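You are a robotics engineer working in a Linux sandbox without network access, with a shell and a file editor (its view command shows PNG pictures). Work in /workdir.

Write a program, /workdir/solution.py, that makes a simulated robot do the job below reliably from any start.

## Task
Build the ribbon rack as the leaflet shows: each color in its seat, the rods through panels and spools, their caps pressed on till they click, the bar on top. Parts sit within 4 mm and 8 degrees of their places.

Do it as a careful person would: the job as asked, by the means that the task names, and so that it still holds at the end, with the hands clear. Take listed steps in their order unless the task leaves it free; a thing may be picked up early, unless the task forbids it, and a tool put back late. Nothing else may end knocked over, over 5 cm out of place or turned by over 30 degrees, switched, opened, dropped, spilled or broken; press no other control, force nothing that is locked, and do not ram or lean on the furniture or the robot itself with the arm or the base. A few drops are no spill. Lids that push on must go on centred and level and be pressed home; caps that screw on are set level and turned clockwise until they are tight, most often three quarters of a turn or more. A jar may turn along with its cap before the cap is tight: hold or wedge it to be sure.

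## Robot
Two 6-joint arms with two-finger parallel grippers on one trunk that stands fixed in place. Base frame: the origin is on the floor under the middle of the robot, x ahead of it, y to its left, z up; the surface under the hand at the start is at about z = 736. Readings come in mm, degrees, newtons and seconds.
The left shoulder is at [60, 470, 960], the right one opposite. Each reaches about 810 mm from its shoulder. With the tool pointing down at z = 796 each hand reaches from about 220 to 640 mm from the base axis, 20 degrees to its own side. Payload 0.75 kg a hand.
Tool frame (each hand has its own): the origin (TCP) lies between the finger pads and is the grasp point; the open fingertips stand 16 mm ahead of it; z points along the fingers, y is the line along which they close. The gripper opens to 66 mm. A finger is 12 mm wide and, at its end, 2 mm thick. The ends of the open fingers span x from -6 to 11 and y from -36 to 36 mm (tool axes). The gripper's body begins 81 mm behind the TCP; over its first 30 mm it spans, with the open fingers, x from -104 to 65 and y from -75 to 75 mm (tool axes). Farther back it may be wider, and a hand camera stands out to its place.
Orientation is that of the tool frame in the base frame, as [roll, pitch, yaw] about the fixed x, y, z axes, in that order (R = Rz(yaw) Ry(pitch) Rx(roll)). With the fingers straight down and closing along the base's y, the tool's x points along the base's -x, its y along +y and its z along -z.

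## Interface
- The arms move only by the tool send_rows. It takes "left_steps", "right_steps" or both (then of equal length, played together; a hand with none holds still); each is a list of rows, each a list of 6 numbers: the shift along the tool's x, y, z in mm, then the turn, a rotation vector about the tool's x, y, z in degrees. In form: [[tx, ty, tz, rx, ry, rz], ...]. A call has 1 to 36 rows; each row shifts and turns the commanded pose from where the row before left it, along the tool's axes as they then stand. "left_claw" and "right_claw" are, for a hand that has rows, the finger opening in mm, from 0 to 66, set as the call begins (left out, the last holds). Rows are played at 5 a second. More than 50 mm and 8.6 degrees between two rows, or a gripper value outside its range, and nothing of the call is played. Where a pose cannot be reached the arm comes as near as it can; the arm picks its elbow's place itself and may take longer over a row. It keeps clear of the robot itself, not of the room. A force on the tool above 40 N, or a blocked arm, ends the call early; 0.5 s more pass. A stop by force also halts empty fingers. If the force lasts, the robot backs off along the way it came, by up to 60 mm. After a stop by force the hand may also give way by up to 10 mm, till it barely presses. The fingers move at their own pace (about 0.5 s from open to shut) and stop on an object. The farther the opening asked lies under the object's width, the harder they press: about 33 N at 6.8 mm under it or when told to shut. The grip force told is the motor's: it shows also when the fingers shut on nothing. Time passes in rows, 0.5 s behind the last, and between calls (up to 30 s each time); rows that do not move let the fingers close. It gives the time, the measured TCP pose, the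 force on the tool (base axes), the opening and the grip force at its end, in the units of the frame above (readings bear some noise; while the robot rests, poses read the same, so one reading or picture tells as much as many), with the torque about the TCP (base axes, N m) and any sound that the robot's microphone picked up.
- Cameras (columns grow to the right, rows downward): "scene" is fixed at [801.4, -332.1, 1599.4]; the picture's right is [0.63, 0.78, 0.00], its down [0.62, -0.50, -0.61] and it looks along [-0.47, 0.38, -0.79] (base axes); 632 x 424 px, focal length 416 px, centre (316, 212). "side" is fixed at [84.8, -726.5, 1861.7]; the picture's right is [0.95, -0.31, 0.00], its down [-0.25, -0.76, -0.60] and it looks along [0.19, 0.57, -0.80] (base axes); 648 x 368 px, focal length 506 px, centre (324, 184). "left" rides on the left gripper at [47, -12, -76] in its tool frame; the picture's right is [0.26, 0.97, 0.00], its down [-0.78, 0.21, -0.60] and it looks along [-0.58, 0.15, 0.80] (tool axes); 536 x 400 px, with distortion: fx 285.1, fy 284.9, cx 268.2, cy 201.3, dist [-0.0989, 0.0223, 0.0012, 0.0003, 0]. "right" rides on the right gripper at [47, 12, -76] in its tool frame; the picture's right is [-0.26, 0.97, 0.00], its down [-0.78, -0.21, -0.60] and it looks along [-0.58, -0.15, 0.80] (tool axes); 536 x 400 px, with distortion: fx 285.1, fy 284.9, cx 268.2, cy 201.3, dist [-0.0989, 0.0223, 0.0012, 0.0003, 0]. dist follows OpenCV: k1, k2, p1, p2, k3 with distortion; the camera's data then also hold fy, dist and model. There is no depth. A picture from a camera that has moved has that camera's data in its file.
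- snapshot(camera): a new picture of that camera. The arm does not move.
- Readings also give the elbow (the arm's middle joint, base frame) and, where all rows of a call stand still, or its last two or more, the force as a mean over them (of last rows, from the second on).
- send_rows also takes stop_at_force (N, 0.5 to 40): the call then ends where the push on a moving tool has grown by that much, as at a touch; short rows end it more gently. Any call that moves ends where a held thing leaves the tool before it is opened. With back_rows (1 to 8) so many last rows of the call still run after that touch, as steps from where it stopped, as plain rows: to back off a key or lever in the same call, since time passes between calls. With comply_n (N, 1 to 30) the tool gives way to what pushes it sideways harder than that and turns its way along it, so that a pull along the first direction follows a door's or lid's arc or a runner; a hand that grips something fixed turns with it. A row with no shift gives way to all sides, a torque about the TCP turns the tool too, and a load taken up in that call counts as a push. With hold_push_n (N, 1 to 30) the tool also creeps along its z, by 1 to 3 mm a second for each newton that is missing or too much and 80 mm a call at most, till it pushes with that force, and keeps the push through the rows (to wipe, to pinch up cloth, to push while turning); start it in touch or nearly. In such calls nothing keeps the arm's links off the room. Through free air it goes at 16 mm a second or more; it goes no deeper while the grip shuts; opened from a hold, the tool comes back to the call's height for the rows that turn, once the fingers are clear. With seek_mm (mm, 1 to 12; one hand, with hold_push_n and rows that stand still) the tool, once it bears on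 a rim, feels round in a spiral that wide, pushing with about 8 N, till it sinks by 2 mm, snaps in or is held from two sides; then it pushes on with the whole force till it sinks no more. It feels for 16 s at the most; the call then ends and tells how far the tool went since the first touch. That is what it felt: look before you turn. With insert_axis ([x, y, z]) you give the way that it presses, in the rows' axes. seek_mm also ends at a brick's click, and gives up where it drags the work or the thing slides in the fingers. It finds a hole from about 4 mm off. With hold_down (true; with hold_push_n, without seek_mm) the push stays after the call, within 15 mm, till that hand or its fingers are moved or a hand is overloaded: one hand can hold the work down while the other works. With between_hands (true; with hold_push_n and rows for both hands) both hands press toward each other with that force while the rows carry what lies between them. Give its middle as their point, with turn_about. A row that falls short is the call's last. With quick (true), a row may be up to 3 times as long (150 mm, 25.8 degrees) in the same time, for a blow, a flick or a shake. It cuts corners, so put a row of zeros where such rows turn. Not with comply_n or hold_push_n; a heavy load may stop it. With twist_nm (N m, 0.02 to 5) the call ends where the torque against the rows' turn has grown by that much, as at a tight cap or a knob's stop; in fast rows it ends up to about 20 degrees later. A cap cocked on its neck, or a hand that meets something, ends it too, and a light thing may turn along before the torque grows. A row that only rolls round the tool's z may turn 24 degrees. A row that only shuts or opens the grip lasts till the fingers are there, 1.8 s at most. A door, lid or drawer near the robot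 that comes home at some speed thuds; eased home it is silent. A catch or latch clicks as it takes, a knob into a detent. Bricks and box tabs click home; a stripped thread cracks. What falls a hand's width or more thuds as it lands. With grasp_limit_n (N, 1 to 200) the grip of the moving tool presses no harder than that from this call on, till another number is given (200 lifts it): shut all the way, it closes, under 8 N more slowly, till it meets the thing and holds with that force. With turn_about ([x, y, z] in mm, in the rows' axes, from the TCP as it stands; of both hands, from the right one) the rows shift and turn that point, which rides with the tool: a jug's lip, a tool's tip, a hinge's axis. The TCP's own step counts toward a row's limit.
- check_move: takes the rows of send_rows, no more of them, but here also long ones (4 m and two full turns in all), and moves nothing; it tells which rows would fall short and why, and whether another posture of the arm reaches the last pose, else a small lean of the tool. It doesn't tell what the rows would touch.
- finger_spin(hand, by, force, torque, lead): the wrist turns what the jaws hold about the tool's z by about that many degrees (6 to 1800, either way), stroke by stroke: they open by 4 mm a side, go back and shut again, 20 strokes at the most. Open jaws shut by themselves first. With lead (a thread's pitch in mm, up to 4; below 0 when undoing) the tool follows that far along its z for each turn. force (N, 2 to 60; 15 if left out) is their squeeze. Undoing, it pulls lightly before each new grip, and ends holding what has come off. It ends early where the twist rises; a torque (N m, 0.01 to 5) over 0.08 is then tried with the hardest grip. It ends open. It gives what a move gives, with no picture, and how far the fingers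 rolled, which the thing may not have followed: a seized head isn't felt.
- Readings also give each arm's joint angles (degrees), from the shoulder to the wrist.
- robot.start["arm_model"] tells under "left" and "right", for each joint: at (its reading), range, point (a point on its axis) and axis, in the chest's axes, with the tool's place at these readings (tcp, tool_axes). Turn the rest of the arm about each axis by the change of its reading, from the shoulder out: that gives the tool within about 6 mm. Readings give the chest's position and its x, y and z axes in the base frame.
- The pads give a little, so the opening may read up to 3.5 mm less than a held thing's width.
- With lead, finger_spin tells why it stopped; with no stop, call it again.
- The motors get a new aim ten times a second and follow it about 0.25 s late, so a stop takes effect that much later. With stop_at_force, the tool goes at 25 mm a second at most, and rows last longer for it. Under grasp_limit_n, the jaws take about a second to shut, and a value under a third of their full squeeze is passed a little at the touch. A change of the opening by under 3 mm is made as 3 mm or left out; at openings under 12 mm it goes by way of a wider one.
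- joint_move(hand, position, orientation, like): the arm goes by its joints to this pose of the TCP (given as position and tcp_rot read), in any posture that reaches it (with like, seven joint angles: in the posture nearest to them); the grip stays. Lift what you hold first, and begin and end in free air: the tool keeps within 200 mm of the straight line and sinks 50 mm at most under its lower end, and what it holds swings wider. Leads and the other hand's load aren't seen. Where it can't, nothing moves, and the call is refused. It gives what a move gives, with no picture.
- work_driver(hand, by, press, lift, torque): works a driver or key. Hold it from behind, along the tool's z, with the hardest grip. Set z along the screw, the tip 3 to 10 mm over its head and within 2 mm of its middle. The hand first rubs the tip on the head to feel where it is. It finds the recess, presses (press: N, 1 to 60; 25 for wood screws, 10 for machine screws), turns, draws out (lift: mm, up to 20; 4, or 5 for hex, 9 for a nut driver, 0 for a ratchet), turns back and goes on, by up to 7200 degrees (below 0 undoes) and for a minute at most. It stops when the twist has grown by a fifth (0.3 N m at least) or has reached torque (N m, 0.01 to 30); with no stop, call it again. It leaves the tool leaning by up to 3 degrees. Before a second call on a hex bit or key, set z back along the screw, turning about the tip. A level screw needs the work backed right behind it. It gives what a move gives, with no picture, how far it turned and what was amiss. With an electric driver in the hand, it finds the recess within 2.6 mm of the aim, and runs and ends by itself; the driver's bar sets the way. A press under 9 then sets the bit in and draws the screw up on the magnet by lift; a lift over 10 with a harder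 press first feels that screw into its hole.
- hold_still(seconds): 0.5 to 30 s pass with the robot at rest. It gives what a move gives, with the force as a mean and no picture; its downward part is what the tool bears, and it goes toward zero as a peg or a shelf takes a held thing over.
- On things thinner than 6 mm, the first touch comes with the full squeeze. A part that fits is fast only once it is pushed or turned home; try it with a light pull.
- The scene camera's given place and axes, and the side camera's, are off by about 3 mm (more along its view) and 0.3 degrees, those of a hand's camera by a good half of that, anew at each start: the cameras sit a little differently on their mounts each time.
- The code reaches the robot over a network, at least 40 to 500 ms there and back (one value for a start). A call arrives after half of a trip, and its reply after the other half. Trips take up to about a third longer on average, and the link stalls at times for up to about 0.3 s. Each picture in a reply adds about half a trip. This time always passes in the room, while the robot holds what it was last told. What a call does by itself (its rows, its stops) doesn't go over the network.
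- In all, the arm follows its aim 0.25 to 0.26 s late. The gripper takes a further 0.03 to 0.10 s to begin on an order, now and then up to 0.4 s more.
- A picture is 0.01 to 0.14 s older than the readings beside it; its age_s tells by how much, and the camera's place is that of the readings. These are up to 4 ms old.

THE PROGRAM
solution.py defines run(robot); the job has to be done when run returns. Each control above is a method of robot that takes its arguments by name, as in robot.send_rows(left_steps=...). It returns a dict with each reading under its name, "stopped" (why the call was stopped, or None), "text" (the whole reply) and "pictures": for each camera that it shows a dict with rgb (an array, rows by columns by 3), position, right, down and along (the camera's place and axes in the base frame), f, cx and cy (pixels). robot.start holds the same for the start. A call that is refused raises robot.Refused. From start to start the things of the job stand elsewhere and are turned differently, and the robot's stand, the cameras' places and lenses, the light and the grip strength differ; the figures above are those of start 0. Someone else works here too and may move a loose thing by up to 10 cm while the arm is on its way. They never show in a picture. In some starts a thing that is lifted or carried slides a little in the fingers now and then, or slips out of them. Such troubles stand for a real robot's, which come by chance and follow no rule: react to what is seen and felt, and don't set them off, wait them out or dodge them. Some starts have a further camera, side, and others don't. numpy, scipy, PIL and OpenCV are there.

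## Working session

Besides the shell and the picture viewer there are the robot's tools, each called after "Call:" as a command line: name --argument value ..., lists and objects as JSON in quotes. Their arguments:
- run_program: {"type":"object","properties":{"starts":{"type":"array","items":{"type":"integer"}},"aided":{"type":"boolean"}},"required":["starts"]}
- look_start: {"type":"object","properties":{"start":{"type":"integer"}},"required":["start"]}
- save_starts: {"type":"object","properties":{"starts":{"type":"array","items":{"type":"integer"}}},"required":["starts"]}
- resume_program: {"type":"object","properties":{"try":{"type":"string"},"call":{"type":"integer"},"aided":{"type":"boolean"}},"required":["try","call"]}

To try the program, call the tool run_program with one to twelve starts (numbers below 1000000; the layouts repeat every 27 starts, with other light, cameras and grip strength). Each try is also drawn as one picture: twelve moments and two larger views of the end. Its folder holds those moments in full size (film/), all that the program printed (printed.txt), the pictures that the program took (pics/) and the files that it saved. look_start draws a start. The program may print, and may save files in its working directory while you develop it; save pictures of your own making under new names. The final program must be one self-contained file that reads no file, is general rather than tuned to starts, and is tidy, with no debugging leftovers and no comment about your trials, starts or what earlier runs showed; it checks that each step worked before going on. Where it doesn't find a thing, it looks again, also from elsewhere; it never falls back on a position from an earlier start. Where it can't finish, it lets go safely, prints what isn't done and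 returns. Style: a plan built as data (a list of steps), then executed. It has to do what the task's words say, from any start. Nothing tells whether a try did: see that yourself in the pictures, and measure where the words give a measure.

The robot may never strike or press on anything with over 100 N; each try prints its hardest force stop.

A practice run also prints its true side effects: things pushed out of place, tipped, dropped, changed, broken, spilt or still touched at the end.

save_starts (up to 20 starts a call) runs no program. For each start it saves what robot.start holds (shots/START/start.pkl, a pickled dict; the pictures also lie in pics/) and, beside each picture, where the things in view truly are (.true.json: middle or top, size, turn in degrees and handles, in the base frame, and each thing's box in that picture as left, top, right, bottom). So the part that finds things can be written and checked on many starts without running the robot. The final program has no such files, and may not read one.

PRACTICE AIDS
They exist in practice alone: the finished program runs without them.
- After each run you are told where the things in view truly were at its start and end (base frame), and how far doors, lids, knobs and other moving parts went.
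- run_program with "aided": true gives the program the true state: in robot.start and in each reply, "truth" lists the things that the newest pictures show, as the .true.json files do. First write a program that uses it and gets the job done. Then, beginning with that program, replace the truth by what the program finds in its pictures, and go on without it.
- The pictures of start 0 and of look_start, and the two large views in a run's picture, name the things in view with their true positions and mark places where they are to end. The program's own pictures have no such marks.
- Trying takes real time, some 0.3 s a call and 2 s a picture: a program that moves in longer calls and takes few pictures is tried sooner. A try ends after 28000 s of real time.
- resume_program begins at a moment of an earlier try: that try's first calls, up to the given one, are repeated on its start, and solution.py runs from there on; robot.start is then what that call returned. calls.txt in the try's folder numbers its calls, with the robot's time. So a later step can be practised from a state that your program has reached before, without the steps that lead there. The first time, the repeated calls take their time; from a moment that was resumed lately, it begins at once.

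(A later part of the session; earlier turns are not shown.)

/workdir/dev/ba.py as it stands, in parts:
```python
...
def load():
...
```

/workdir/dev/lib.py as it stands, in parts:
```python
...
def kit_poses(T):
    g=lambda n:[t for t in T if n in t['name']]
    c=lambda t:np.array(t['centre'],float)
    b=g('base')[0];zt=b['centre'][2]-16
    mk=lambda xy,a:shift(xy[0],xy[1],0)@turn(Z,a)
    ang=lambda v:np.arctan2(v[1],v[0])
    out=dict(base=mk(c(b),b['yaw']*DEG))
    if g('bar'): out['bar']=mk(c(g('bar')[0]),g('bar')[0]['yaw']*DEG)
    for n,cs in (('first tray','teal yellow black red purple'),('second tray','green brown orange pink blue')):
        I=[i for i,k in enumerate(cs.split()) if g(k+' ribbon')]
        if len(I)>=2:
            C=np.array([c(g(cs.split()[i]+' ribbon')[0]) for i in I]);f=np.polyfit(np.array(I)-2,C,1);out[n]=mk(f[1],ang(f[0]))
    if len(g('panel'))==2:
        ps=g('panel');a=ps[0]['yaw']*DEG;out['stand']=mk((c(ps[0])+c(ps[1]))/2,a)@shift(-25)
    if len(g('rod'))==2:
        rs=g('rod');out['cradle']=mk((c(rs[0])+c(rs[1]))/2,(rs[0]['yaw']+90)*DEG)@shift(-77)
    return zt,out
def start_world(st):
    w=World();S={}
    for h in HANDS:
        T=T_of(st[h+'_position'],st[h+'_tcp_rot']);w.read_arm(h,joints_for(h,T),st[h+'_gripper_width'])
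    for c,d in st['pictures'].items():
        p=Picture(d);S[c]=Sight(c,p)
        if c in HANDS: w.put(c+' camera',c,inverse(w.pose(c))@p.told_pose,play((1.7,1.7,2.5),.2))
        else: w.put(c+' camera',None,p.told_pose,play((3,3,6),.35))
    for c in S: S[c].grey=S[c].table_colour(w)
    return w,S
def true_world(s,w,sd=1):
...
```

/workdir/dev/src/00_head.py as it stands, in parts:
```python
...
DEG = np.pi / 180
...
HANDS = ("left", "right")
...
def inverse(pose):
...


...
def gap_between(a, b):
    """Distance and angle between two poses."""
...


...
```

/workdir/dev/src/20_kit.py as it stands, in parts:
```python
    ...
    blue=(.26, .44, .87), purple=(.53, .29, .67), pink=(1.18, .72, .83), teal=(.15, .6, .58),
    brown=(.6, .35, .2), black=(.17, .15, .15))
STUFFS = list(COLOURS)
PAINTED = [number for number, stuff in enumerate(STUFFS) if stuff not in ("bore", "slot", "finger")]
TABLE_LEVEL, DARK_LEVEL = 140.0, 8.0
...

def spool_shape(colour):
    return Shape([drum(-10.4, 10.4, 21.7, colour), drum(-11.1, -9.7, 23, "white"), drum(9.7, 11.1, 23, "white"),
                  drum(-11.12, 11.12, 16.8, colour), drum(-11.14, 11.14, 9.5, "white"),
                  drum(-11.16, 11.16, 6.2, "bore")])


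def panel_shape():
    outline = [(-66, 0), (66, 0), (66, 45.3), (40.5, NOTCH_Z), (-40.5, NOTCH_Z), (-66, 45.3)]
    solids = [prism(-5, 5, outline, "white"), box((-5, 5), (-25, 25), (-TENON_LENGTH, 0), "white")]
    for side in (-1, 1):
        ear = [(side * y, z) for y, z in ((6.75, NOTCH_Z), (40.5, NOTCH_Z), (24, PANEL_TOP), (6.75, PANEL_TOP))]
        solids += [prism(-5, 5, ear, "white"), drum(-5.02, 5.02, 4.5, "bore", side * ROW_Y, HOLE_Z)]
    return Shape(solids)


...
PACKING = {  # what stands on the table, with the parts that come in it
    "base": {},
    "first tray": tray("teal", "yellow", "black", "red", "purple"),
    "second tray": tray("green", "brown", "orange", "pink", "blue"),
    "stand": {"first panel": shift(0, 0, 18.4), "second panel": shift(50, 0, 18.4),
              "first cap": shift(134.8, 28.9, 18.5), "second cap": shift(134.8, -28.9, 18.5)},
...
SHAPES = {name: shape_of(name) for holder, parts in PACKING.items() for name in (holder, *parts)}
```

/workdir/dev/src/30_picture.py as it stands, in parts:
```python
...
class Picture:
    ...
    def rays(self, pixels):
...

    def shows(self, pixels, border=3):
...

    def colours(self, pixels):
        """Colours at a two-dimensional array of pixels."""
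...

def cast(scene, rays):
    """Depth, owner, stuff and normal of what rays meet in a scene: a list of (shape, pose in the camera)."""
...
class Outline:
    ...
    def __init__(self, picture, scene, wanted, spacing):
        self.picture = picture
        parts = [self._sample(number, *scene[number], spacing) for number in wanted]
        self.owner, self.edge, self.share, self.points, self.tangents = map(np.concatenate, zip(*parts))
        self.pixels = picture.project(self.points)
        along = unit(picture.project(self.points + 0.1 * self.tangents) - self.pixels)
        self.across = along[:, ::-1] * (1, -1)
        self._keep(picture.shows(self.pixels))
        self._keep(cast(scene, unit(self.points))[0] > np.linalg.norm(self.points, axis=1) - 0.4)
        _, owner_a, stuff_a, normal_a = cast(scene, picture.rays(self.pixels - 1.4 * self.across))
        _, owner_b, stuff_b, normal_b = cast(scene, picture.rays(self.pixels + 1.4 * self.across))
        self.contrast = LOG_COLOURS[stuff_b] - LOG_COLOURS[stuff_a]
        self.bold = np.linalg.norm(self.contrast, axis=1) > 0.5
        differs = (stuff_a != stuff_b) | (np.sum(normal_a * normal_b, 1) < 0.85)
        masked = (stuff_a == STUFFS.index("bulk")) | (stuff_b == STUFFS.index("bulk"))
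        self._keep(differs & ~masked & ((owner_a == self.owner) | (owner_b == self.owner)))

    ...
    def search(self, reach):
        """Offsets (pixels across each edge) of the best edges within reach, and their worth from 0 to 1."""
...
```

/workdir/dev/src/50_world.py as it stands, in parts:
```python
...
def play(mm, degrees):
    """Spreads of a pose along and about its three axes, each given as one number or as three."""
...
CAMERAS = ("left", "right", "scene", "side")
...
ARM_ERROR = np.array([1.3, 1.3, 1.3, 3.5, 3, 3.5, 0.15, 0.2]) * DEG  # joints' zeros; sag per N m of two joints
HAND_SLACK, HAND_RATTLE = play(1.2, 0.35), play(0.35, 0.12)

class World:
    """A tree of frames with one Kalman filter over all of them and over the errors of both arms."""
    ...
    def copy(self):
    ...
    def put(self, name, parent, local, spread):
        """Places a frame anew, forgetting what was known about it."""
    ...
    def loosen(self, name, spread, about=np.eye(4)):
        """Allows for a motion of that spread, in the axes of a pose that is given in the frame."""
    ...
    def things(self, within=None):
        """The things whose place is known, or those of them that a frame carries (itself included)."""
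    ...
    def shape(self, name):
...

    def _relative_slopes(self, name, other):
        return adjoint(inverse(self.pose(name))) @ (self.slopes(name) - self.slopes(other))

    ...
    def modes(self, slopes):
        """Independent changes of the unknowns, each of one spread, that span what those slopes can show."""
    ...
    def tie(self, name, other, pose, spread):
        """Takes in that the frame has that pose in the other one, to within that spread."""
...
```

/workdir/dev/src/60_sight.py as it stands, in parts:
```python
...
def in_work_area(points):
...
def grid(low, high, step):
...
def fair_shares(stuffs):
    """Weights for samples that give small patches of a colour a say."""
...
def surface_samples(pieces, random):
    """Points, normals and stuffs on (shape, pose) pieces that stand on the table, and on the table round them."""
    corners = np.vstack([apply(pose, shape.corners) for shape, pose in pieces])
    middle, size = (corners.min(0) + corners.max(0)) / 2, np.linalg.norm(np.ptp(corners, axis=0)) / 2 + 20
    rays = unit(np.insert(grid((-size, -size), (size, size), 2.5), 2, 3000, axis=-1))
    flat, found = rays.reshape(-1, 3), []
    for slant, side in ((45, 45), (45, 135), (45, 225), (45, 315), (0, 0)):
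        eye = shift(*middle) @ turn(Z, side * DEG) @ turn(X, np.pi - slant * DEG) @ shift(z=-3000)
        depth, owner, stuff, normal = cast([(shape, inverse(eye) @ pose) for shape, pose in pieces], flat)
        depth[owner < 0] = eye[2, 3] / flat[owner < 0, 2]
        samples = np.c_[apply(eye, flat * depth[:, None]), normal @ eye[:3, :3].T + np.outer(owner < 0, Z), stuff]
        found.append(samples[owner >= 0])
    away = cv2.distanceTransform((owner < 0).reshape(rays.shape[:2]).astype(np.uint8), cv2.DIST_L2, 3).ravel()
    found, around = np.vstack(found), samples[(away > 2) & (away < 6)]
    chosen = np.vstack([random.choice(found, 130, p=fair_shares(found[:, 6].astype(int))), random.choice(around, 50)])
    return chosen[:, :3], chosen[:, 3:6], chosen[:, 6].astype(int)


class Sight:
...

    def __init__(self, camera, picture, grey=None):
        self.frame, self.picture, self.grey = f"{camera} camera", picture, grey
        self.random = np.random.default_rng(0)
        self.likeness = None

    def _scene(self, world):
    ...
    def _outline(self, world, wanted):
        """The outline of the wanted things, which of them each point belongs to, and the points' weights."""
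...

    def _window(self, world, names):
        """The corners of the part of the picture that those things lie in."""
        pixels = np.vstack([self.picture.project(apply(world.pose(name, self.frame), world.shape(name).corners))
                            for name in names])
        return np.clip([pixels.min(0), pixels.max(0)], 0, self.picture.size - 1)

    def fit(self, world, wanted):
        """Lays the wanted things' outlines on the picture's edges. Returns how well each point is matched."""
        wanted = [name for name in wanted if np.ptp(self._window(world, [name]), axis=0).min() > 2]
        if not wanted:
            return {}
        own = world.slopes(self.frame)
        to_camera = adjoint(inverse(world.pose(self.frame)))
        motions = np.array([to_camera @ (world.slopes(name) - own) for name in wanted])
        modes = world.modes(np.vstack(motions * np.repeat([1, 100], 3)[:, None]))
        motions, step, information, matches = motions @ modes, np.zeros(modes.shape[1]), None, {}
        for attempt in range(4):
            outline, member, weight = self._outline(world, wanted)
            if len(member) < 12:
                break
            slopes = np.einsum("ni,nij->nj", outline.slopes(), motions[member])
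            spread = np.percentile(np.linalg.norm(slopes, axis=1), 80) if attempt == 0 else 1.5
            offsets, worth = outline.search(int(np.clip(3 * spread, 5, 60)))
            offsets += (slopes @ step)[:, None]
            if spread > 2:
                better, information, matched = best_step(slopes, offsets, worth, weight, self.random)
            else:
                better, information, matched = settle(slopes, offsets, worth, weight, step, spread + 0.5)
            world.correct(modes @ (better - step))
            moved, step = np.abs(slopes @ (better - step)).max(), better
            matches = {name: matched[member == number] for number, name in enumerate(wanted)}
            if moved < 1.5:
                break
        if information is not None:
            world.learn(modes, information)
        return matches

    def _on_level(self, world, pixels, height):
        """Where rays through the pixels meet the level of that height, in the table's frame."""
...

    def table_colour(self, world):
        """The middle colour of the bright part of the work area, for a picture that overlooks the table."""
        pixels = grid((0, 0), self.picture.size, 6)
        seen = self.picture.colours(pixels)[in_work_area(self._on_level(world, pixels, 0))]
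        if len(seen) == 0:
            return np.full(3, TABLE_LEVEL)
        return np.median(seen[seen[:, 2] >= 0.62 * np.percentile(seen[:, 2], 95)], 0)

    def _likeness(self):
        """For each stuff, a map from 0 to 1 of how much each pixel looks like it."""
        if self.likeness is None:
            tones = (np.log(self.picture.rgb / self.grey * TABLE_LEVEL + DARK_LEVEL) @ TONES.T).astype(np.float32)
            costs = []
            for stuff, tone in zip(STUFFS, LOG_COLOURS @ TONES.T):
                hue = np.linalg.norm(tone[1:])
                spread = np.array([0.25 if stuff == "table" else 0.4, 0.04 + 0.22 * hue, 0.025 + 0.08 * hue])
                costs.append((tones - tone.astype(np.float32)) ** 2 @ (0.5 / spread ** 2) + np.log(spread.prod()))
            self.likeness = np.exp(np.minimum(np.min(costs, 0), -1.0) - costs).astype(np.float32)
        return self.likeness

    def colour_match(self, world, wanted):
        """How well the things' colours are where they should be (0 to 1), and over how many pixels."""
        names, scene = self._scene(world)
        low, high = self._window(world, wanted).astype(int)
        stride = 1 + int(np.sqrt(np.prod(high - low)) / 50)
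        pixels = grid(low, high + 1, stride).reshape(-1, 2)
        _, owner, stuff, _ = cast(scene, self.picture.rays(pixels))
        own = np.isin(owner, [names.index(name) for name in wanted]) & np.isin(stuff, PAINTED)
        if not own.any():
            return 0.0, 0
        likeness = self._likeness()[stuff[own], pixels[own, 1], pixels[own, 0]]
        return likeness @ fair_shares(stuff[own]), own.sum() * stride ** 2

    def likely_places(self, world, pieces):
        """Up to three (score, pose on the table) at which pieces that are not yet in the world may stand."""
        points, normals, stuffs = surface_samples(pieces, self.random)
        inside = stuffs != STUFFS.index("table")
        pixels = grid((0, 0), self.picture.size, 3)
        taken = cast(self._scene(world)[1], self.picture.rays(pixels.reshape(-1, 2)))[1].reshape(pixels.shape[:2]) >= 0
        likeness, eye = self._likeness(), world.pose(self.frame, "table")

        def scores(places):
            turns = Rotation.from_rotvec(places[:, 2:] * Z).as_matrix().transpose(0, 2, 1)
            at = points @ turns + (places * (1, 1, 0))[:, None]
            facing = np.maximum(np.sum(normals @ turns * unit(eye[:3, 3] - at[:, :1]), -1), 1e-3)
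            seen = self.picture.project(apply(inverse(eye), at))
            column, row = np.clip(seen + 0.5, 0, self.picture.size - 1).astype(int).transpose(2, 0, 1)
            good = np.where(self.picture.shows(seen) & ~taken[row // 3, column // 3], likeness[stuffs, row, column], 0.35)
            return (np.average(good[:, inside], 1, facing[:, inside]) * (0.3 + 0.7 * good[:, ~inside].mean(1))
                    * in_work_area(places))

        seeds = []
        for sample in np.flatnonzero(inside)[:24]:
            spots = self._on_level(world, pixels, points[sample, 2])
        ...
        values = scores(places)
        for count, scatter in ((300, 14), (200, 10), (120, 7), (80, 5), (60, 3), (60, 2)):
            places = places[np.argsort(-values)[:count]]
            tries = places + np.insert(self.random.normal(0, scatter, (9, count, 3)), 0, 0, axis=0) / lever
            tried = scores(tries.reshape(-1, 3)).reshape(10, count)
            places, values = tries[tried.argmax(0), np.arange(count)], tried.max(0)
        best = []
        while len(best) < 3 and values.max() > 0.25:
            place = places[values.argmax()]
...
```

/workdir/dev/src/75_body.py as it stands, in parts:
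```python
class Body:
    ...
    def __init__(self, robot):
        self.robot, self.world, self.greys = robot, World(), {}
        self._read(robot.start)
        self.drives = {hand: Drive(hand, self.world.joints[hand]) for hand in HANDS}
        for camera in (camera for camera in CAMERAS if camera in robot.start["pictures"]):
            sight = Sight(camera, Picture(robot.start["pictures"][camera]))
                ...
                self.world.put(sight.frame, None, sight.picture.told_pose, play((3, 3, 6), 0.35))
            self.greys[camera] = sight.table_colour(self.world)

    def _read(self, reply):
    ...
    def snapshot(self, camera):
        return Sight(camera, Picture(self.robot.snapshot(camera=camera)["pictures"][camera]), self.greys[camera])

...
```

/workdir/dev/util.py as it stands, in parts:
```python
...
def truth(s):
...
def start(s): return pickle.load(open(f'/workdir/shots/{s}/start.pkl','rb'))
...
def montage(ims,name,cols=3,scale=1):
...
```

Call:
run_program --starts '[0,22,28]'

```text
start 0: the program ran to its end; ended at 28 s after 20 calls; force stops 0; side effects: none; picture: runs/012_start0/film.png
truly, at the start (base frame, mm): oak rack base middle [413.0, 69.0, 751.0], turned -98.0 degrees; red ribbon spool middle [322.0, 280.0, 764.0], turned -179.0 degrees; orange ribbon spool middle [342.0, -208.0, 764.0], turned -178.0 degrees; yellow ribbon spool middle [321.0, 384.0, 764.0], turned -179.0 degrees; green ribbon spool middle [339.0, -104.0, 764.0], turned -178.0 degrees; blue ribbon spool middle [345.0, -312.0, 764.0], turned -178.0 degrees; purple ribbon spool middle [322.0, 228.0, 764.0], turned -179.0 degrees; pink ribbon spool middle [344.0, -260.0, 764.0], turned -178.0 degrees; teal ribbon spool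 middle [320.0, 436.0, 764.0], turned -179.0 degrees; brown ribbon spool middle [341.0, -156.0, 764.0], turned -178.0 degrees; black ribbon spool middle [321.0, 332.0, 764.0], turned -179.0 degrees; white end panel middle [454.0, -156.0, 788.0], turned -70.0 degrees; white end panel middle [471.0, -203.0, 788.0], turned -70.0 degrees; wooden rod middle [460.0, 340.0, 755.0], turned -168.0 degrees; wooden rod middle [511.0, 351.0, 755.0], turned -168.0 degrees; oak tie bar middle [545.0, -4.0, 744.0], turned -74.0 degrees
truly, at the end (base frame, mm): oak rack base middle [413.0, 69.0, 751.0], turned -98.0 degrees; red ribbon spool middle [322.0, 280.0, 764.0], turned -179.0 degrees; orange ribbon spool middle [342.0, -208.0, 764.0], turned -178.0 degrees; yellow ribbon spool middle [321.0, 384.0, 764.0], turned -179.0 degrees; green ribbon spool middle [339.0, -104.0, 764.0], turned -178.0 degrees; blue ribbon spool middle [345.0, -312.0, 764.0], turned -178.0 degrees; purple ribbon spool middle [322.0, 228.0, 764.0], turned -179.0 degrees; pink ribbon spool middle [344.0, -260.0, 764.0], turned -178.0 degrees; teal ribbon spool middle [320.0, 436.0, 764.0], turned -179.0 degrees; brown ribbon spool middle [341.0, -156.0, 764.0], turned -178.0 degrees; black ribbon spool middle [321.0, 332.0, 764.0], turned -179.0 degrees; white end panel middle [454.0, -156.0, 788.0], turned -70.0 degrees; white end panel middle [471.0, -203.0, 788.0], turned -70.0 degrees; wooden rod middle [460.0, 340.0, 755.0], turned -168.0 degrees; wooden rod middle [511.0, 351.0, 755.0], turned -168.0 degrees; oak tie bar middle [545.0, -4.0, 744.0], turned -74.0 degrees
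True 0.9 [ 275.68   88.9  1078.74] [276.1, 87.4, 1069.2]
True 0.7999999999999999 [ 331.79 -118.7  1018.77] [331.4, -119.1, 1009.0]
[0.33 0.3  0.36 0.2  0.28 0.46]

start 22: the program ran to its end; ended at 27 s after 20 calls; force stops 0; side effects: none; picture: runs/012_start22/film.png
truly, at the start (base frame, mm): oak rack base middle [438.0, 82.0, 763.0], turned -82.0 degrees; red ribbon spool middle [281.0, 126.0, 776.0], turned 177.0 degrees; orange ribbon spool middle [328.0, -194.0, 776.0], turned -172.0 degrees; yellow ribbon spool middle [286.0, 229.0, 776.0], turned 177.0 degrees; green ribbon spool middle [313.0, -91.0, 776.0], turned -172.0 degrees; blue ribbon spool middle [342.0, -297.0, 776.0], turned -172.0 degrees; purple ribbon spool middle [278.0, 74.0, 776.0], turned 177.0 degrees; pink ribbon spool middle [335.0, -245.0, 776.0], turned -172.0 degrees; teal ribbon spool middle [288.0, 281.0, 776.0], turned 177.0 degrees; brown ribbon spool middle [320.0, -142.0, 776.0], turned -172.0 degrees; black ribbon spool middle [283.0, 178.0, 776.0], turned 177.0 degrees; white end panel middle [449.0, -105.0, 800.0], turned -67.0 degrees; white end panel middle [469.0, -151.0, 800.0], turned -67.0 degrees; wooden rod middle [406.0, 360.0, 767.0], turned 152.0 degrees; wooden rod middle [452.0, 336.0, 767.0], turned 152.0 degrees; oak tie bar middle [613.0, 110.0, 756.0], turned 89.0 degrees
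truly, at the end (base frame, mm): oak rack base middle [438.0, 82.0, 763.0], turned -82.0 degrees; red ribbon spool middle [281.0, 126.0, 776.0], turned 177.0 degrees; orange ribbon spool middle [328.0, -194.0, 776.0], turned -172.0 degrees; yellow ribbon spool middle [286.0, 229.0, 776.0], turned 177.0 degrees; green ribbon spool middle [313.0, -91.0, 776.0], turned -172.0 degrees; blue ribbon spool middle [342.0, -297.0, 776.0], turned -172.0 degrees; purple ribbon spool middle [278.0, 74.0, 776.0], turned 177.0 degrees; pink ribbon spool middle [335.0, -245.0, 776.0], turned -172.0 degrees; teal ribbon spool middle [288.0, 281.0, 776.0], turned 177.0 degrees; brown ribbon spool middle [320.0, -142.0, 776.0], turned -172.0 degrees; black ribbon spool middle [283.0, 178.0, 776.0], turned 177.0 degrees; white end panel middle [449.0, -105.0, 800.0], turned -67.0 degrees; white end panel middle [469.0, -151.0, 800.0], turned -67.0 degrees; wooden rod middle [406.0, 360.0, 767.0], turned 152.0 degrees; wooden rod middle [452.0, 336.0, 767.0], turned 152.0 degrees; oak tie bar middle [613.0, 110.0, 756.0], turned 89.0 degrees
[0.32 0.23 0.26 0.2  0.24 0.32]

start 28: the program ran to its end; ended at 30 s after 20 calls; force stops 0; side effects: none; picture: runs/012_start28/film.png
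truly, at the start (base frame, mm): oak rack base middle [472.0, 460.0, 756.0], turned -80.0 degrees; red ribbon spool middle [297.0, 530.0, 769.0], turned -161.0 degrees; orange ribbon spool middle [401.0, 190.0, 769.0], turned 177.0 degrees; yellow ribbon spool middle [262.0, 628.0, 769.0], turned -161.0 degrees; green ribbon spool middle [407.0, 293.0, 769.0], turned 177.0 degrees; blue ribbon spool middle [394.0, 86.0, 769.0], turned 177.0 degrees; purple ribbon spool middle [314.0, 481.0, 769.0], turned -161.0 degrees; pink ribbon spool middle [397.0, 138.0, 769.0], turned 177.0 degrees; teal ribbon spool middle [245.0, 677.0, 769.0], turned -161.0 degrees; brown ribbon spool middle [404.0, 242.0, 769.0], turned 177.0 degrees; black ribbon spool middle [279.0, 579.0, 769.0], turned -161.0 degrees; white end panel middle [544.0, 291.0, 792.0], turned -58.0 degrees; white end panel middle [570.0, 248.0, 792.0], turned -58.0 degrees; wooden rod middle [398.0, 748.0, 760.0], turned -158.0 degrees; wooden rod middle [446.0, 768.0, 760.0], turned -158.0 degrees; oak tie bar middle [592.0, 542.0, 749.0], turned -95.0 degrees
truly, at the end (base frame, mm): oak rack base middle [472.0, 460.0, 756.0], turned -80.0 degrees; red ribbon spool middle [297.0, 530.0, 769.0], turned -161.0 degrees; orange ribbon spool middle [401.0, 190.0, 769.0], turned 177.0 degrees; yellow ribbon spool middle [262.0, 628.0, 769.0], turned -161.0 degrees; green ribbon spool middle [407.0, 293.0, 769.0], turned 177.0 degrees; blue ribbon spool middle [394.0, 86.0, 769.0], turned 177.0 degrees; purple ribbon spool middle [314.0, 481.0, 769.0], turned -161.0 degrees; pink ribbon spool middle [397.0, 138.0, 769.0], turned 177.0 degrees; teal ribbon spool middle [245.0, 677.0, 769.0], turned -161.0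 degrees; brown ribbon spool middle [404.0, 242.0, 769.0], turned 177.0 degrees; black ribbon spool middle [279.0, 579.0, 769.0], turned -161.0 degrees; white end panel middle [544.0, 291.0, 792.0], turned -58.0 degrees; white end panel middle [570.0, 248.0, 792.0], turned -58.0 degrees; wooden rod middle [398.0, 748.0, 760.0], turned -158.0 degrees; wooden rod middle [446.0, 768.0, 760.0], turned -158.0 degrees; oak tie bar middle [592.0, 542.0, 749.0], turned -95.0 degrees
[0.07 0.17 0.27 0.11 0.3  0.23]
```

```bash
cd /workdir/dev; export OMP_NUM_THREADS=1 OPENBLAS_NUM_THREADS=1; ls src ../runs; python -c "
from util import *
ims=[]
for r in ('012_start0','012_start28'):
    st,L=pickle.load(open(f'/workdir/runs/{r}/survey.pkl','rb'))
    ims+=[(p['rgb'][::-1,::-1] if c in('left','right') else cv2.resize(p['rgb'],(536,400))) for c,p,_ in L]
montage(ims,'a',5,.6)"
```

```text
../runs:
003_start0
007_start28
008_start82
009_start82
010_start27
011_start27
012_start0
012_start22
012_start28

src:
00_head.py
10_solids.py
20_kit.py
30_picture.py
40_kin.py
50_world.py
60_sight.py
70_drive.py
75_body.py
```

View /workdir/v/a.png

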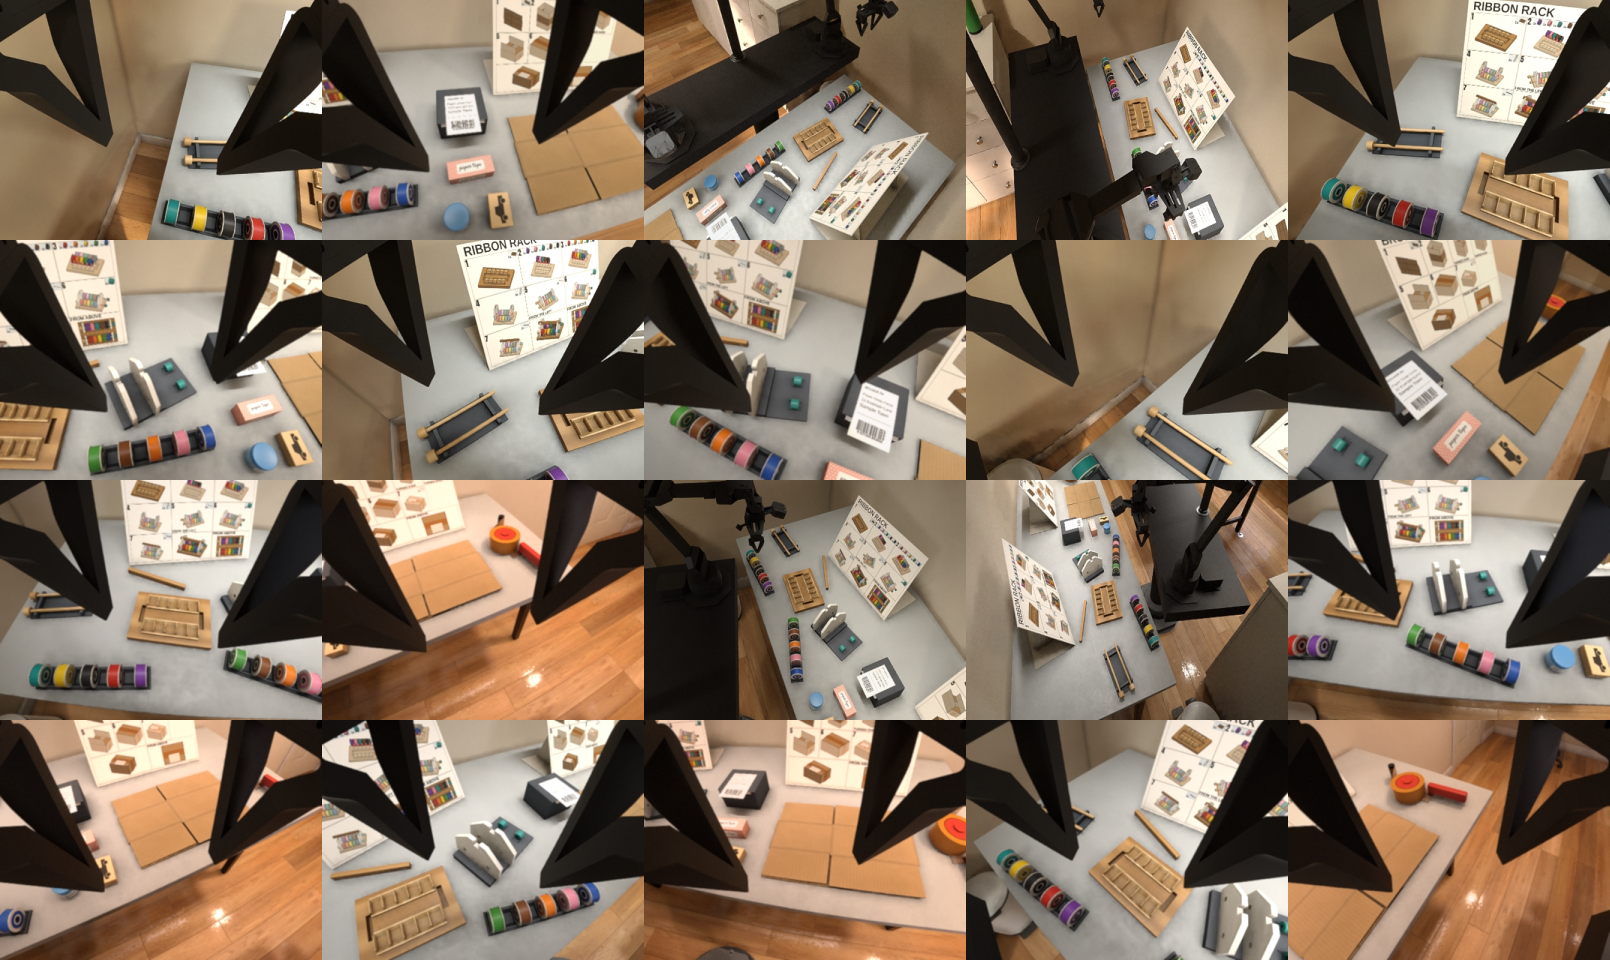

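```bash
cd /workdir/dev; export OMP_NUM_THREADS=1 OPENBLAS_NUM_THREADS=1; python - <<'E'
s=open('src/30_picture.py').read()
s=s.replace('''        differs = (stuff_a''','''        self.outer = owner_a != owner_b
        differs = (stuff_a''')
open('src/30_picture.py','w').write(s)
s=open('src/60_sight.py').read()
s=s.replace('''        """Lays the wanted things' outlines on the picture's edges. Returns how well each point is matched."""
        wanted = [name for name in wanted if np.ptp(self._window(world, [name]), axis=0).min() > 2]
        if not wanted:
            return {}
''','''        """Lays the wanted things' outlines on the picture's edges."""
        wanted = [name for name in wanted if np.ptp(self._window(world, [name]), axis=0).min() > 2]
        if not wanted:
            return
''')
s=s.replace("motions, step, information, matches = motions @ modes, np.zeros(modes.shape[1]), None, {}","motions, step, information = motions @ modes, np.zeros(modes.shape[1]), None")
s=s.replace("better, information, matched =","better, information, _ =")
s=s.replace("            matches = {name: matched[member == number] for number, name in enumerate(wanted)}\n","")
s=s.replace('''        return matches
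''','''
    def edge_match(self, world, wanted):
        """How much of the things' outer outline the picture bears out (0 to 1), and at how many points."""
        outline, _, weight = self._outline(world, wanted)
        if not outline.outer.any():
            return 0.0, 0
        offsets, worth = outline.search(4)
        matched = np.sum(worth * np.exp(-0.5 * (offsets / 1.1) ** 2), 1) / np.where(outline.bold, 0.7, 0.4)
        return np.average(np.minimum(matched, 1), weights=weight * outline.outer), outline.outer.sum()
''')
a=s.index('    def table_colour');b=s.index('            tones = (np.log')
s=s[:a]+'''    def _table_colour(self, world):
        """The middle colour of what is bright and not a known thing, in the work area or next to such things."""
        pixels = grid((0, 0), self.picture.size, 8)
        owner = cast(self._scene(world)[1], self.picture.rays(pixels.reshape(-1, 2)))[1].reshape(pixels.shape[:2])
        beside = cv2.dilate((owner >= len(HANDS)).astype(np.uint8), np.ones((7, 7))) > 0
        region = (beside if beside.sum() > 300 else in_work_area(self._on_level(world, pixels, 0))) & (owner < 0)
        seen = self.picture.colours(pixels)[region | ~region.any()]
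        return np.median(seen[seen[:, 2] >= 0.65 * np.percentile(seen[:, 2], 90)], 0) + 1

    def _likeness(self, world):
        """For each stuff, a map from 0 to 1 of how much each pixel looks like it."""
        if self.likeness is None:
            relative = self.picture.rgb / self._table_colour(world)
'''+s[b:]
s=s.replace('self._likeness()','self._likeness(world)').replace('self.picture.rgb / self.grey','relative')
s=s.replace('''picture, grey=None):
        self.frame, self.picture, self.grey = f"{camera} camera", picture, grey''','''picture):
        self.frame, self.picture = f"{camera} camera", picture''')
s=s.rstrip()+'''

    def guesses(self, world, name, contents, resting):
        """Copies of the world that have the thing on the table, each with how well the picture bears it out."""
        pieces = [(SHAPES[name], resting)] + [(SHAPES[part], resting @ pose) for part, pose in contents.items()]
        for score, place in self.likely_places(world, pieces):
            guess = world.copy()
            guess.put(name, "table", place @ resting, play(0, 0))
            guess.loosen(name, play((80, 80, 0), (0, 0, 20)), inverse(resting))
            guess.tie(name, self.frame, guess.pose(name, self.frame), play(12, 8))
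            for part, pose in contents.items():
                guess.put(part, name, pose, SEATED)
            self.fit(guess, guess.things(name))
            yield score, guess


'''
open('src/60_sight.py','w').write(s)
s=open('lib.py').read()
s=s.replace("    for c in S: S[c].grey=S[c].table_colour(w)\n","")
open('lib.py','w').write(s)
s=open('src/50_world.py').read()
s=s.replace("HAND_SLACK, HAND_RATTLE =","SEATED = play(0.4, 0.6)\nHAND_SLACK, HAND_RATTLE =")
open('src/50_world.py','w').write(s)
s=open('src/75_body.py').read()
s=s.replace("self.robot, self.world, self.greys = robot, World(), {}","self.robot, self.world = robot, World()\n        self.cameras = [camera for camera in CAMERAS if camera in robot.start[\"pictures\"]]").replace('(camera for camera in CAMERAS if camera in robot.start["pictures"]):','self.cameras:').replace("            self.greys[camera] = sight.table_colour(self.world)\n","").replace(", self.greys[camera])",")")
open('src/75_body.py','w').write(s)
E
cat > t_find.py <<'E'
from lib import *
out=[]
for s in eval(sys.argv[1]):
    w,S=start_world(start(s));zt,K=kit_poses(truth(s))
    for h in HANDS: S[h].fit(w,[h])
    tw=true_world(s,w.copy())
    for c in S: S[c].fit(tw,tw.things())
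    for n in ('second tray','stand','base','first tray','cradle','bar'):
        if n not in K: continue
        for c in S:
            vis=S[c].edge_match(tw,tw.things(n));out.append((s,n,c,-1,0,*vis,*S[c].colour_match(tw,tw.things(n)),0,0))
            for k,(sc,v) in enumerate(S[c].guesses(w,n,PACKING[n],np.eye(4))):
                e=S[c].edge_match(v,v.things(n));cm=S[c].colour_match(v,v.things(n));d,a=gap_between(K[n],v.local[n]);a/=DEG
                if n in('base','bar'): a=min(a,180-a)
                out.append((s,n,c,k,sc,*e,*cm,d,a))
        w.put(n,'table',K[n],play((5,5,0),(0,0,1)))
        for p,L in PACKING[n].items(): w.put(p,n,L,play(.3,.3))
        for c in S: S[c].fit(w,w.things(n))
pickle.dump(out,open(sys.argv[2],'wb'))
E
cat > t_find2.py <<'E'
import pickle,numpy as np
np.set_printoptions(precision=2,suppress=True,linewidth=200)
O=pickle.load(open('/tmp/f0.pkl','rb'))+pickle.load(open('/tmp/f1.pkl','rb'))
for n in ('second tray','stand','base','first tray','cradle','bar'):
    for cs in (('scene','side'),('left','right')):
        A=np.array([(o[0]+.5*cs.index(o[2]),*o[3:]) for o in O if o[1]==n and o[2] in cs]);T=A[A[:,1]<0];A=A[A[:,1]>=0];ok=(A[:,7]<45)&(A[:,8]<9);far=A[:,7]>200
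        vis=T[(T[:,3]>.55)&(T[:,4]>.7*np.percentile(T[:,4],75))][:,0]
        print(n,cs[0],len(vis),'missed',[float(s) for s in vis if not (ok&(A[:,3]>.45))[A[:,0]==s].any()])
        good=np.array([i for s in vis for i in np.flatnonzero(ok&(A[:,0]==s))[:1]])
        for j,nm in ((2,'score'),(3,'edge'),(5,'col')): print('   ',nm,np.percentile(A[good,j],[0,10,50]),np.percentile(A[far,j],[50,90,100]) if far.any() else '',end='')
        tot=A[:,2]*A[:,3];print('  tot',np.percentile(tot[good],[0,10,50]),np.sort(tot[far])[-4:],np.sort(tot[~far&~ok])[-4:])
E
time (python t_find.py "range(0,40,2)" /tmp/f0.pkl & python t_find.py "range(1,40,2)" /tmp/f1.pkl; wait); python t_find2.py
```

```text
second tray scene 59 missed []
    score [0.28 0.42 0.48] [0.28 0.3  0.32]    edge [0.55 0.59 0.66] [0.13 0.24 0.36]    col [0.43 0.47 0.56] [0.29 0.4  0.44]  tot [0.16 0.26 0.33] [0.07 0.07 0.09 0.09] [0.04 0.05 0.06 0.07]
second tray left 31 missed []
    score [0.43 0.51 0.61] [0.27 0.28 0.31]    edge [0.64 0.65 0.71] [0.03 0.18 0.65]    col [0.57 0.58 0.67] [0.22 0.47 1.  ]  tot [0.35 0.36 0.43] [0.1  0.12 0.17 0.17] [0.12 0.13 0.14 0.17]
stand scene 61 missed [26.5, 21.0]
    score [0.52 0.64 0.72] [0.5  0.55 0.62]    edge [0.67 0.73 0.78] [0.19 0.29 0.39]    col [0.71 0.84 0.89] [0.35 0.39 0.47]  tot [0.39 0.48 0.56] [0.16 0.18 0.19 0.19] [0.24 0.24 0.25 0.26]
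stand left 39 missed []
    score [0.49 0.59 0.74] [0.36 0.41 0.5 ]    edge [0.7  0.73 0.79] [0.06 0.29 0.37]    col [0.8  0.81 0.85] [0.32 0.47 0.62]  tot [0.35 0.44 0.58] [0.13 0.13 0.14 0.15] [0.08 0.09 0.15 0.22]
base scene 61 missed []
    score [0.45 0.59 0.7 ] [0.44 0.51 0.52]    edge [0.62 0.83 0.93] [0.24 0.57 0.71]    col [0.52 0.69 0.78] [0.76 0.85 0.86]  tot [0.31 0.52 0.65] [0.28 0.29 0.3  0.36] [0.26 0.28 0.28 0.34]
base left 39 missed [14.5, 33.5]
    score [0.3  0.48 0.62] [0.45 0.51 0.53]    edge [0.6  0.72 0.87] [0.38 0.76 0.93]    col [0.67 0.8  0.85] [0.85 0.94 0.96]  tot [0.24 0.34 0.52] [0.34 0.35 0.36 0.37] [0.28 0.29 0.29 0.32]
first tray scene 39 missed [0.5, 2.0, 6.5, 10.0, 14.0, 20.5, 22.5, 32.0, 5.0, 7.0, 17.0, 23.0, 25.5, 29.0, 29.5, 31.5, 35.0, 39.0]
    score [0.29 0.32 0.35] [0.3  0.34 0.38]    edge [0.54 0.55 0.61] [0.37 0.58 0.78]    col [0.35 0.37 0.41] [0.17 0.25 0.28]  tot [0.17 0.19 0.22] [0.23 0.25 0.25 0.26] [0.05 0.06 0.06 0.08]
first tray left 28 missed []
    score [0.34 0.39 0.49] [0.3  0.34 0.39]    edge [0.61 0.67 0.74] [0.48 0.72 0.83]    col [0.51 0.54 0.64] [0.22 0.34 1.  ]  tot [0.26 0.26 0.36] [0.25 0.26 0.26 0.26] [0.04 0.04 0.04 0.05]
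cradle scene 50 missed [6.0, 6.5, 9.5, 39.5]
    score [0.4  0.5  0.62] [0.44 0.52 0.59]    edge [0.47 0.67 0.79] [0.1  0.23 0.47]    col [0.49 0.63 0.7 ] [0.38 0.47 0.57]  tot [0.22 0.33 0.48] [0.15 0.15 0.15 0.19] [0.57 0.58 0.59 0.6 ]
cradle left 34 missed [5.0, 7.0, 13.0, 25.0]
    score [0.4 0.4 0.5] [0.37 0.5  0.61]    edge [0.41 0.6  0.74] [0.13 0.27 0.46]    col [0.39 0.69 0.78] [0.38 0.5  0.67]  tot [0.17 0.27 0.36] [0.12 0.13 0.16 0.19] [0.43 0.44 0.46 0.49]
bar scene 50 missed [0.0, 2.5, 14.0, 32.5, 34.5, 1.5, 17.0, 29.5]
    score [0.53 0.6  0.68] [0.57 0.69 0.72]    edge [0.67 0.79 0.88] [0.48 0.65 0.79]    col [0.52 0.57 0.64] [0.66 0.94 0.98]  tot [0.35 0.51 0.59] [0.44 0.46 0.46 0.48] [0.35 0.38 0.4  0.46]
bar left 31 missed [8.5, 18.5, 25.5, 29.5, 35.5]
    score [0.37 0.43 0.53] [0.56 0.7  0.74]    edge [0.5  0.66 0.86] [0.49 0.77 0.91]    col [0.42 0.48 0.59] [0.73 0.93 1.  ]  tot [0.2  0.33 0.46] [0.58 0.58 0.59 0.62] [0.28 0.29 0.3  0.33]
real	5m32.065s
user	10m35.868s
sys	0m17.272s
```

```bash
cd /workdir/dev; export OMP_NUM_THREADS=1 OPENBLAS_NUM_THREADS=1; python - <<'E'
s=open('src/20_kit.py').read()
s=s.replace('''brown=(.6, .35, .2), black=(.17, .15, .15))''','''brown=(.6, .35, .2), black=(.17, .15, .15), flange=(.88, .84, .76))''')
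s=s.replace('("bore", "slot", "finger")]','("bore", "slot", "finger", "flange")]')
a=s.index('def spool_shape');b=s.index('def panel_shape')
s=s[:a]+s[a:b].replace('"white"','"flange"')+s[b:]
open('src/20_kit.py','w').write(s)
s=open('src/60_sight.py').read()
s=s.replace("found.append(samples[owner >= 0])","found.append(samples[(owner >= 0) & np.isin(stuff, PAINTED)])")
s=s.replace('''            self.likeness = np.exp(np.minimum(np.min(costs, 0), -1.0) - costs).astype(np.float32)
''','''            self.likeness = np.exp(np.minimum(np.min(costs, 0), -1.0) - costs).astype(np.float32)
            self.likeness[TABLE] = np.maximum(self.likeness[TABLE], 0.9 * self.likeness[STUFFS.index("white")])
''')
a=s.index('    def colour_match');b=s.index('    def likely_places')
s=s[:a]+'''    def colour_match(self, world, wanted):
        """How well the things' colours are where they should be, and how bare the table is round them (0 to 1)."""
        names, scene = self._scene(world)
        low, high = self._window(world, wanted, margin=10).astype(int)
        stride = 1 + int(np.sqrt(np.prod(high - low)) / 70)
        pixels = grid(low, high + 1, stride)
        _, owner, stuff, _ = cast(scene, self.picture.rays(pixels.reshape(-1, 2)))
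        likeness = self._likeness(world)[stuff, pixels[..., 1].ravel(), pixels[..., 0].ravel()]
        own = np.isin(owner, [names.index(name) for name in wanted])
        away = cv2.distanceTransform((~own).reshape(pixels.shape[:2]).astype(np.uint8), cv2.DIST_L2, 3).ravel()
        own &= np.isin(stuff, PAINTED)
        around = (owner < 0) & (away * stride > 2.5) & (away * stride < 6 + stride)
        return (likeness[own] @ fair_shares(stuff[own]) if own.any() else 0.0,
                likeness[around].mean() if around.any() else 0.0)

'''+s[b:]
s=s.replace('''    def _window(self, world, names):''','''    def _window(self, world, names, margin=0):''').replace("np.clip([pixels.min(0), pixels.max(0)], 0,","np.clip([pixels.min(0) - margin, pixels.max(0) + margin], 0,")
a=s.index('            good = np.where');b=s.index('        seeds = []')
s=s[:a]+'''            good = np.where(self.picture.shows(seen) & ~taken[row // 3, column // 3],
                            likeness[stuffs, row, column], np.where(inside, 0.2, 0.7))
            return (np.average(good[:, inside], 1, facing[:, inside]) * (0.1 + 0.9 * good[:, ~inside].mean(1) ** 2)
                    * in_work_area(places))

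'''+s[b:]
s=s.replace('''            places = places[np.argsort(-values)[:count]]
''','''            places = places[np.argsort(-values)[:count]]
            places[count // 2:] = turned_round(places[:count // 2])
''').replace('''        seeds = []
''','''        def turned_round(places):
            across = points[:, 0].min() + points[:, 0].max()
            return places + np.c_[across * np.cos(places[:, 2]), across * np.sin(places[:, 2]), [np.pi] * len(places)]

        seeds = []
''').replace("(300, 14), (200, 10), (120, 7), (80, 5), (60, 3), (60, 2)","(400, 14), (300, 10), (200, 8), (100, 6), (100, 4), (60, 3)").replace("values.max() > 0.25","values.max() > 0.15")
s=s.replace('stuffs != STUFFS.index("table")','stuffs != TABLE')
open('src/60_sight.py','w').write(s)
s=open('src/30_picture.py').read().replace('STUFFS.index("table")','TABLE').replace('STUFFS.index("bulk")','BULK')
open('src/30_picture.py','w').write(s)
s=open('src/20_kit.py').read().replace('PAINTED = ','TABLE, BULK = STUFFS.index("table"), STUFFS.index("bulk")\nPAINTED = ')
open('src/20_kit.py','w').write(s)
s=open('t_find2.py').read().replace("(5,'col')","(5,'col'),(6,'ring')").replace("tot=A[:,2]*A[:,3]","tot=A[:,5]*A[:,3]*A[:,6]**2").replace("(2,'score'),","").replace("np.flatnonzero(ok&(A[:,0]==s))[:1]","sorted(np.flatnonzero(ok&(A[:,0]==s)),key=lambda i:-A[i,3])[:1]")
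open('t_find2.py','w').write(s)
E
time (python t_find.py "range(0,36,2)" /tmp/f0.pkl & python t_find.py "range(1,36,2)" /tmp/f1.pkl; wait); python t_find2.py
```

```text
second tray scene 51 missed []
    edge [0.55 0.61 0.66] [0.11 0.24 0.44]    col [0.43 0.51 0.6 ] [0.22 0.52 0.68]    ring [0.65 0.84 0.98] [0.92 1.   1.  ]  tot [0.12 0.22 0.37] [0.11 0.19 0.21 0.3 ] [0.14 0.14 0.15 0.15]
second tray left 27 missed []
    edge [0.65 0.65 0.72] [0.16 0.54 0.75]    col [0.61 0.64 0.71] [0.17 0.24 0.7 ]    ring [0.87 0.91 0.96] [0.82 0.94 1.  ]  tot [0.33 0.4  0.46] [0.09 0.09 0.09 0.11] [0.21 0.22 0.22 0.26]
stand scene 55 missed [26.5]
    edge [0.66 0.74 0.78] [0.27 0.37 0.38]    col [0.71 0.84 0.89] [0.35 0.4  0.43]    ring [0.81 0.83 0.99] [0.89 1.   1.  ]  tot [0.42 0.48 0.66] [0.09 0.09 0.11 0.12] [0.15 0.17 0.18 0.24]
stand left 35 missed []
    edge [0.55 0.73 0.8 ] [0.09 0.3  0.42]    col [0.79 0.82 0.85] [0.32 0.47 0.61]    ring [0.95 0.97 0.99] [0.94 0.99 1.  ]  tot [0.46 0.63 0.66] [0.09 0.11 0.12 0.12] [0.14 0.15 0.15 0.2 ]
base scene 56 missed []
    edge [0.5  0.84 0.94] [0.12 0.63 0.77]    col [0.52 0.7  0.79] [0.61 0.84 0.84]    ring [0.65 0.88 0.99] [0.8  0.96 1.  ]  tot [0.17 0.46 0.72] [0.32 0.34 0.58 0.59] [0.06 0.09 0.1  0.14]
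base left 33 missed [14.5, 21.0, 29.0, 33.5]
    edge [0.62 0.73 0.89] [0.37 0.82 0.94]    col [0.79 0.81 0.86] [0.78 0.93 0.95]    ring [0.87 0.93 0.99] [0.63 0.93 1.  ]  tot [0.49 0.53 0.7 ] [0.57 0.62 0.81 0.81] [0.29 0.29 0.3  0.33]
first tray scene 37 missed [6.5, 14.0, 20.5, 22.5, 32.0, 5.0, 7.0, 7.5, 25.5, 29.0, 31.5, 35.0]
    edge [0.55 0.55 0.61] [0.2  0.55 0.68]    col [0.31 0.34 0.44] [0.17 0.24 0.33]    ring [0.66 0.71 0.83] [0.94 0.99 1.  ]  tot [0.09 0.13 0.18] [0.09 0.09 0.1  0.11] [0.08 0.08 0.1  0.1 ]
first tray left 24 missed []
    edge [0.61 0.65 0.75] [0.1  0.68 0.77]    col [0.51 0.57 0.67] [0.19 0.29 0.38]    ring [0.58 0.68 0.86] [0.91 0.99 1.  ]  tot [0.11 0.21 0.36] [0.18 0.19 0.21 0.21] [0.16 0.16 0.18 0.19]
cradle scene 47 missed [6.0, 6.5, 24.0, 9.5, 23.0]
    edge [0.53 0.7  0.8 ] [0.11 0.29 0.49]    col [0.49 0.65 0.71] [0.35 0.44 0.57]    ring [0.64 0.76 0.91] [0.93 0.97 1.  ]  tot [0.16 0.3  0.45] [0.11 0.12 0.13 0.15] [0.54 0.55 0.56 0.56]
cradle left 30 missed [5.0, 25.0, 29.0]
    edge [0.47 0.65 0.74] [0.12 0.26 0.37]    col [0.58 0.73 0.79] [0.37 0.51 0.66]    ring [0.88 0.92 0.99] [0.94 1.   1.  ]  tot [0.27 0.4  0.57] [0.12 0.12 0.13 0.15] [0.5  0.5  0.54 0.61]
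bar scene 46 missed []
    edge [0.68 0.81 0.9 ] [0.34 0.6  0.77]    col [0.51 0.56 0.63] [0.32 0.56 0.68]    ring [0.85 0.99 1.  ] [0.87 0.97 0.98]  tot [0.26 0.49 0.55] [0.24 0.25 0.26 0.26] [0.05 0.05 0.06 0.07]
bar left 28 missed [6.0, 8.5, 18.5, 3.0, 25.5, 29.5, 35.5]
    edge [0.73 0.79 0.87] [0.47 0.79 0.87]    col [0.47 0.54 0.59] [0.58 0.93 1.  ]    ring [0.96 0.99 1.  ] [0.66 0.9  1.  ]  tot [0.37 0.43 0.51] [0.26 0.27 0.32 0.32] [0.23 0.26 0.27 0.29]/workdir/dev/src/60_sight.py:146: RuntimeWarning: overflow encountered in multiply
  around = (owner < 0) & (away * stride > 2.5) & (away * stride < 6 + stride)
/workdir/dev/src/60_sight.py:146: RuntimeWarning: overflow encountered in multiply
  around = (owner < 0) & (away * stride > 2.5) & (away * stride < 6 + stride)

real	5m20.610s
user	10m19.296s
sys	0m13.216s
```

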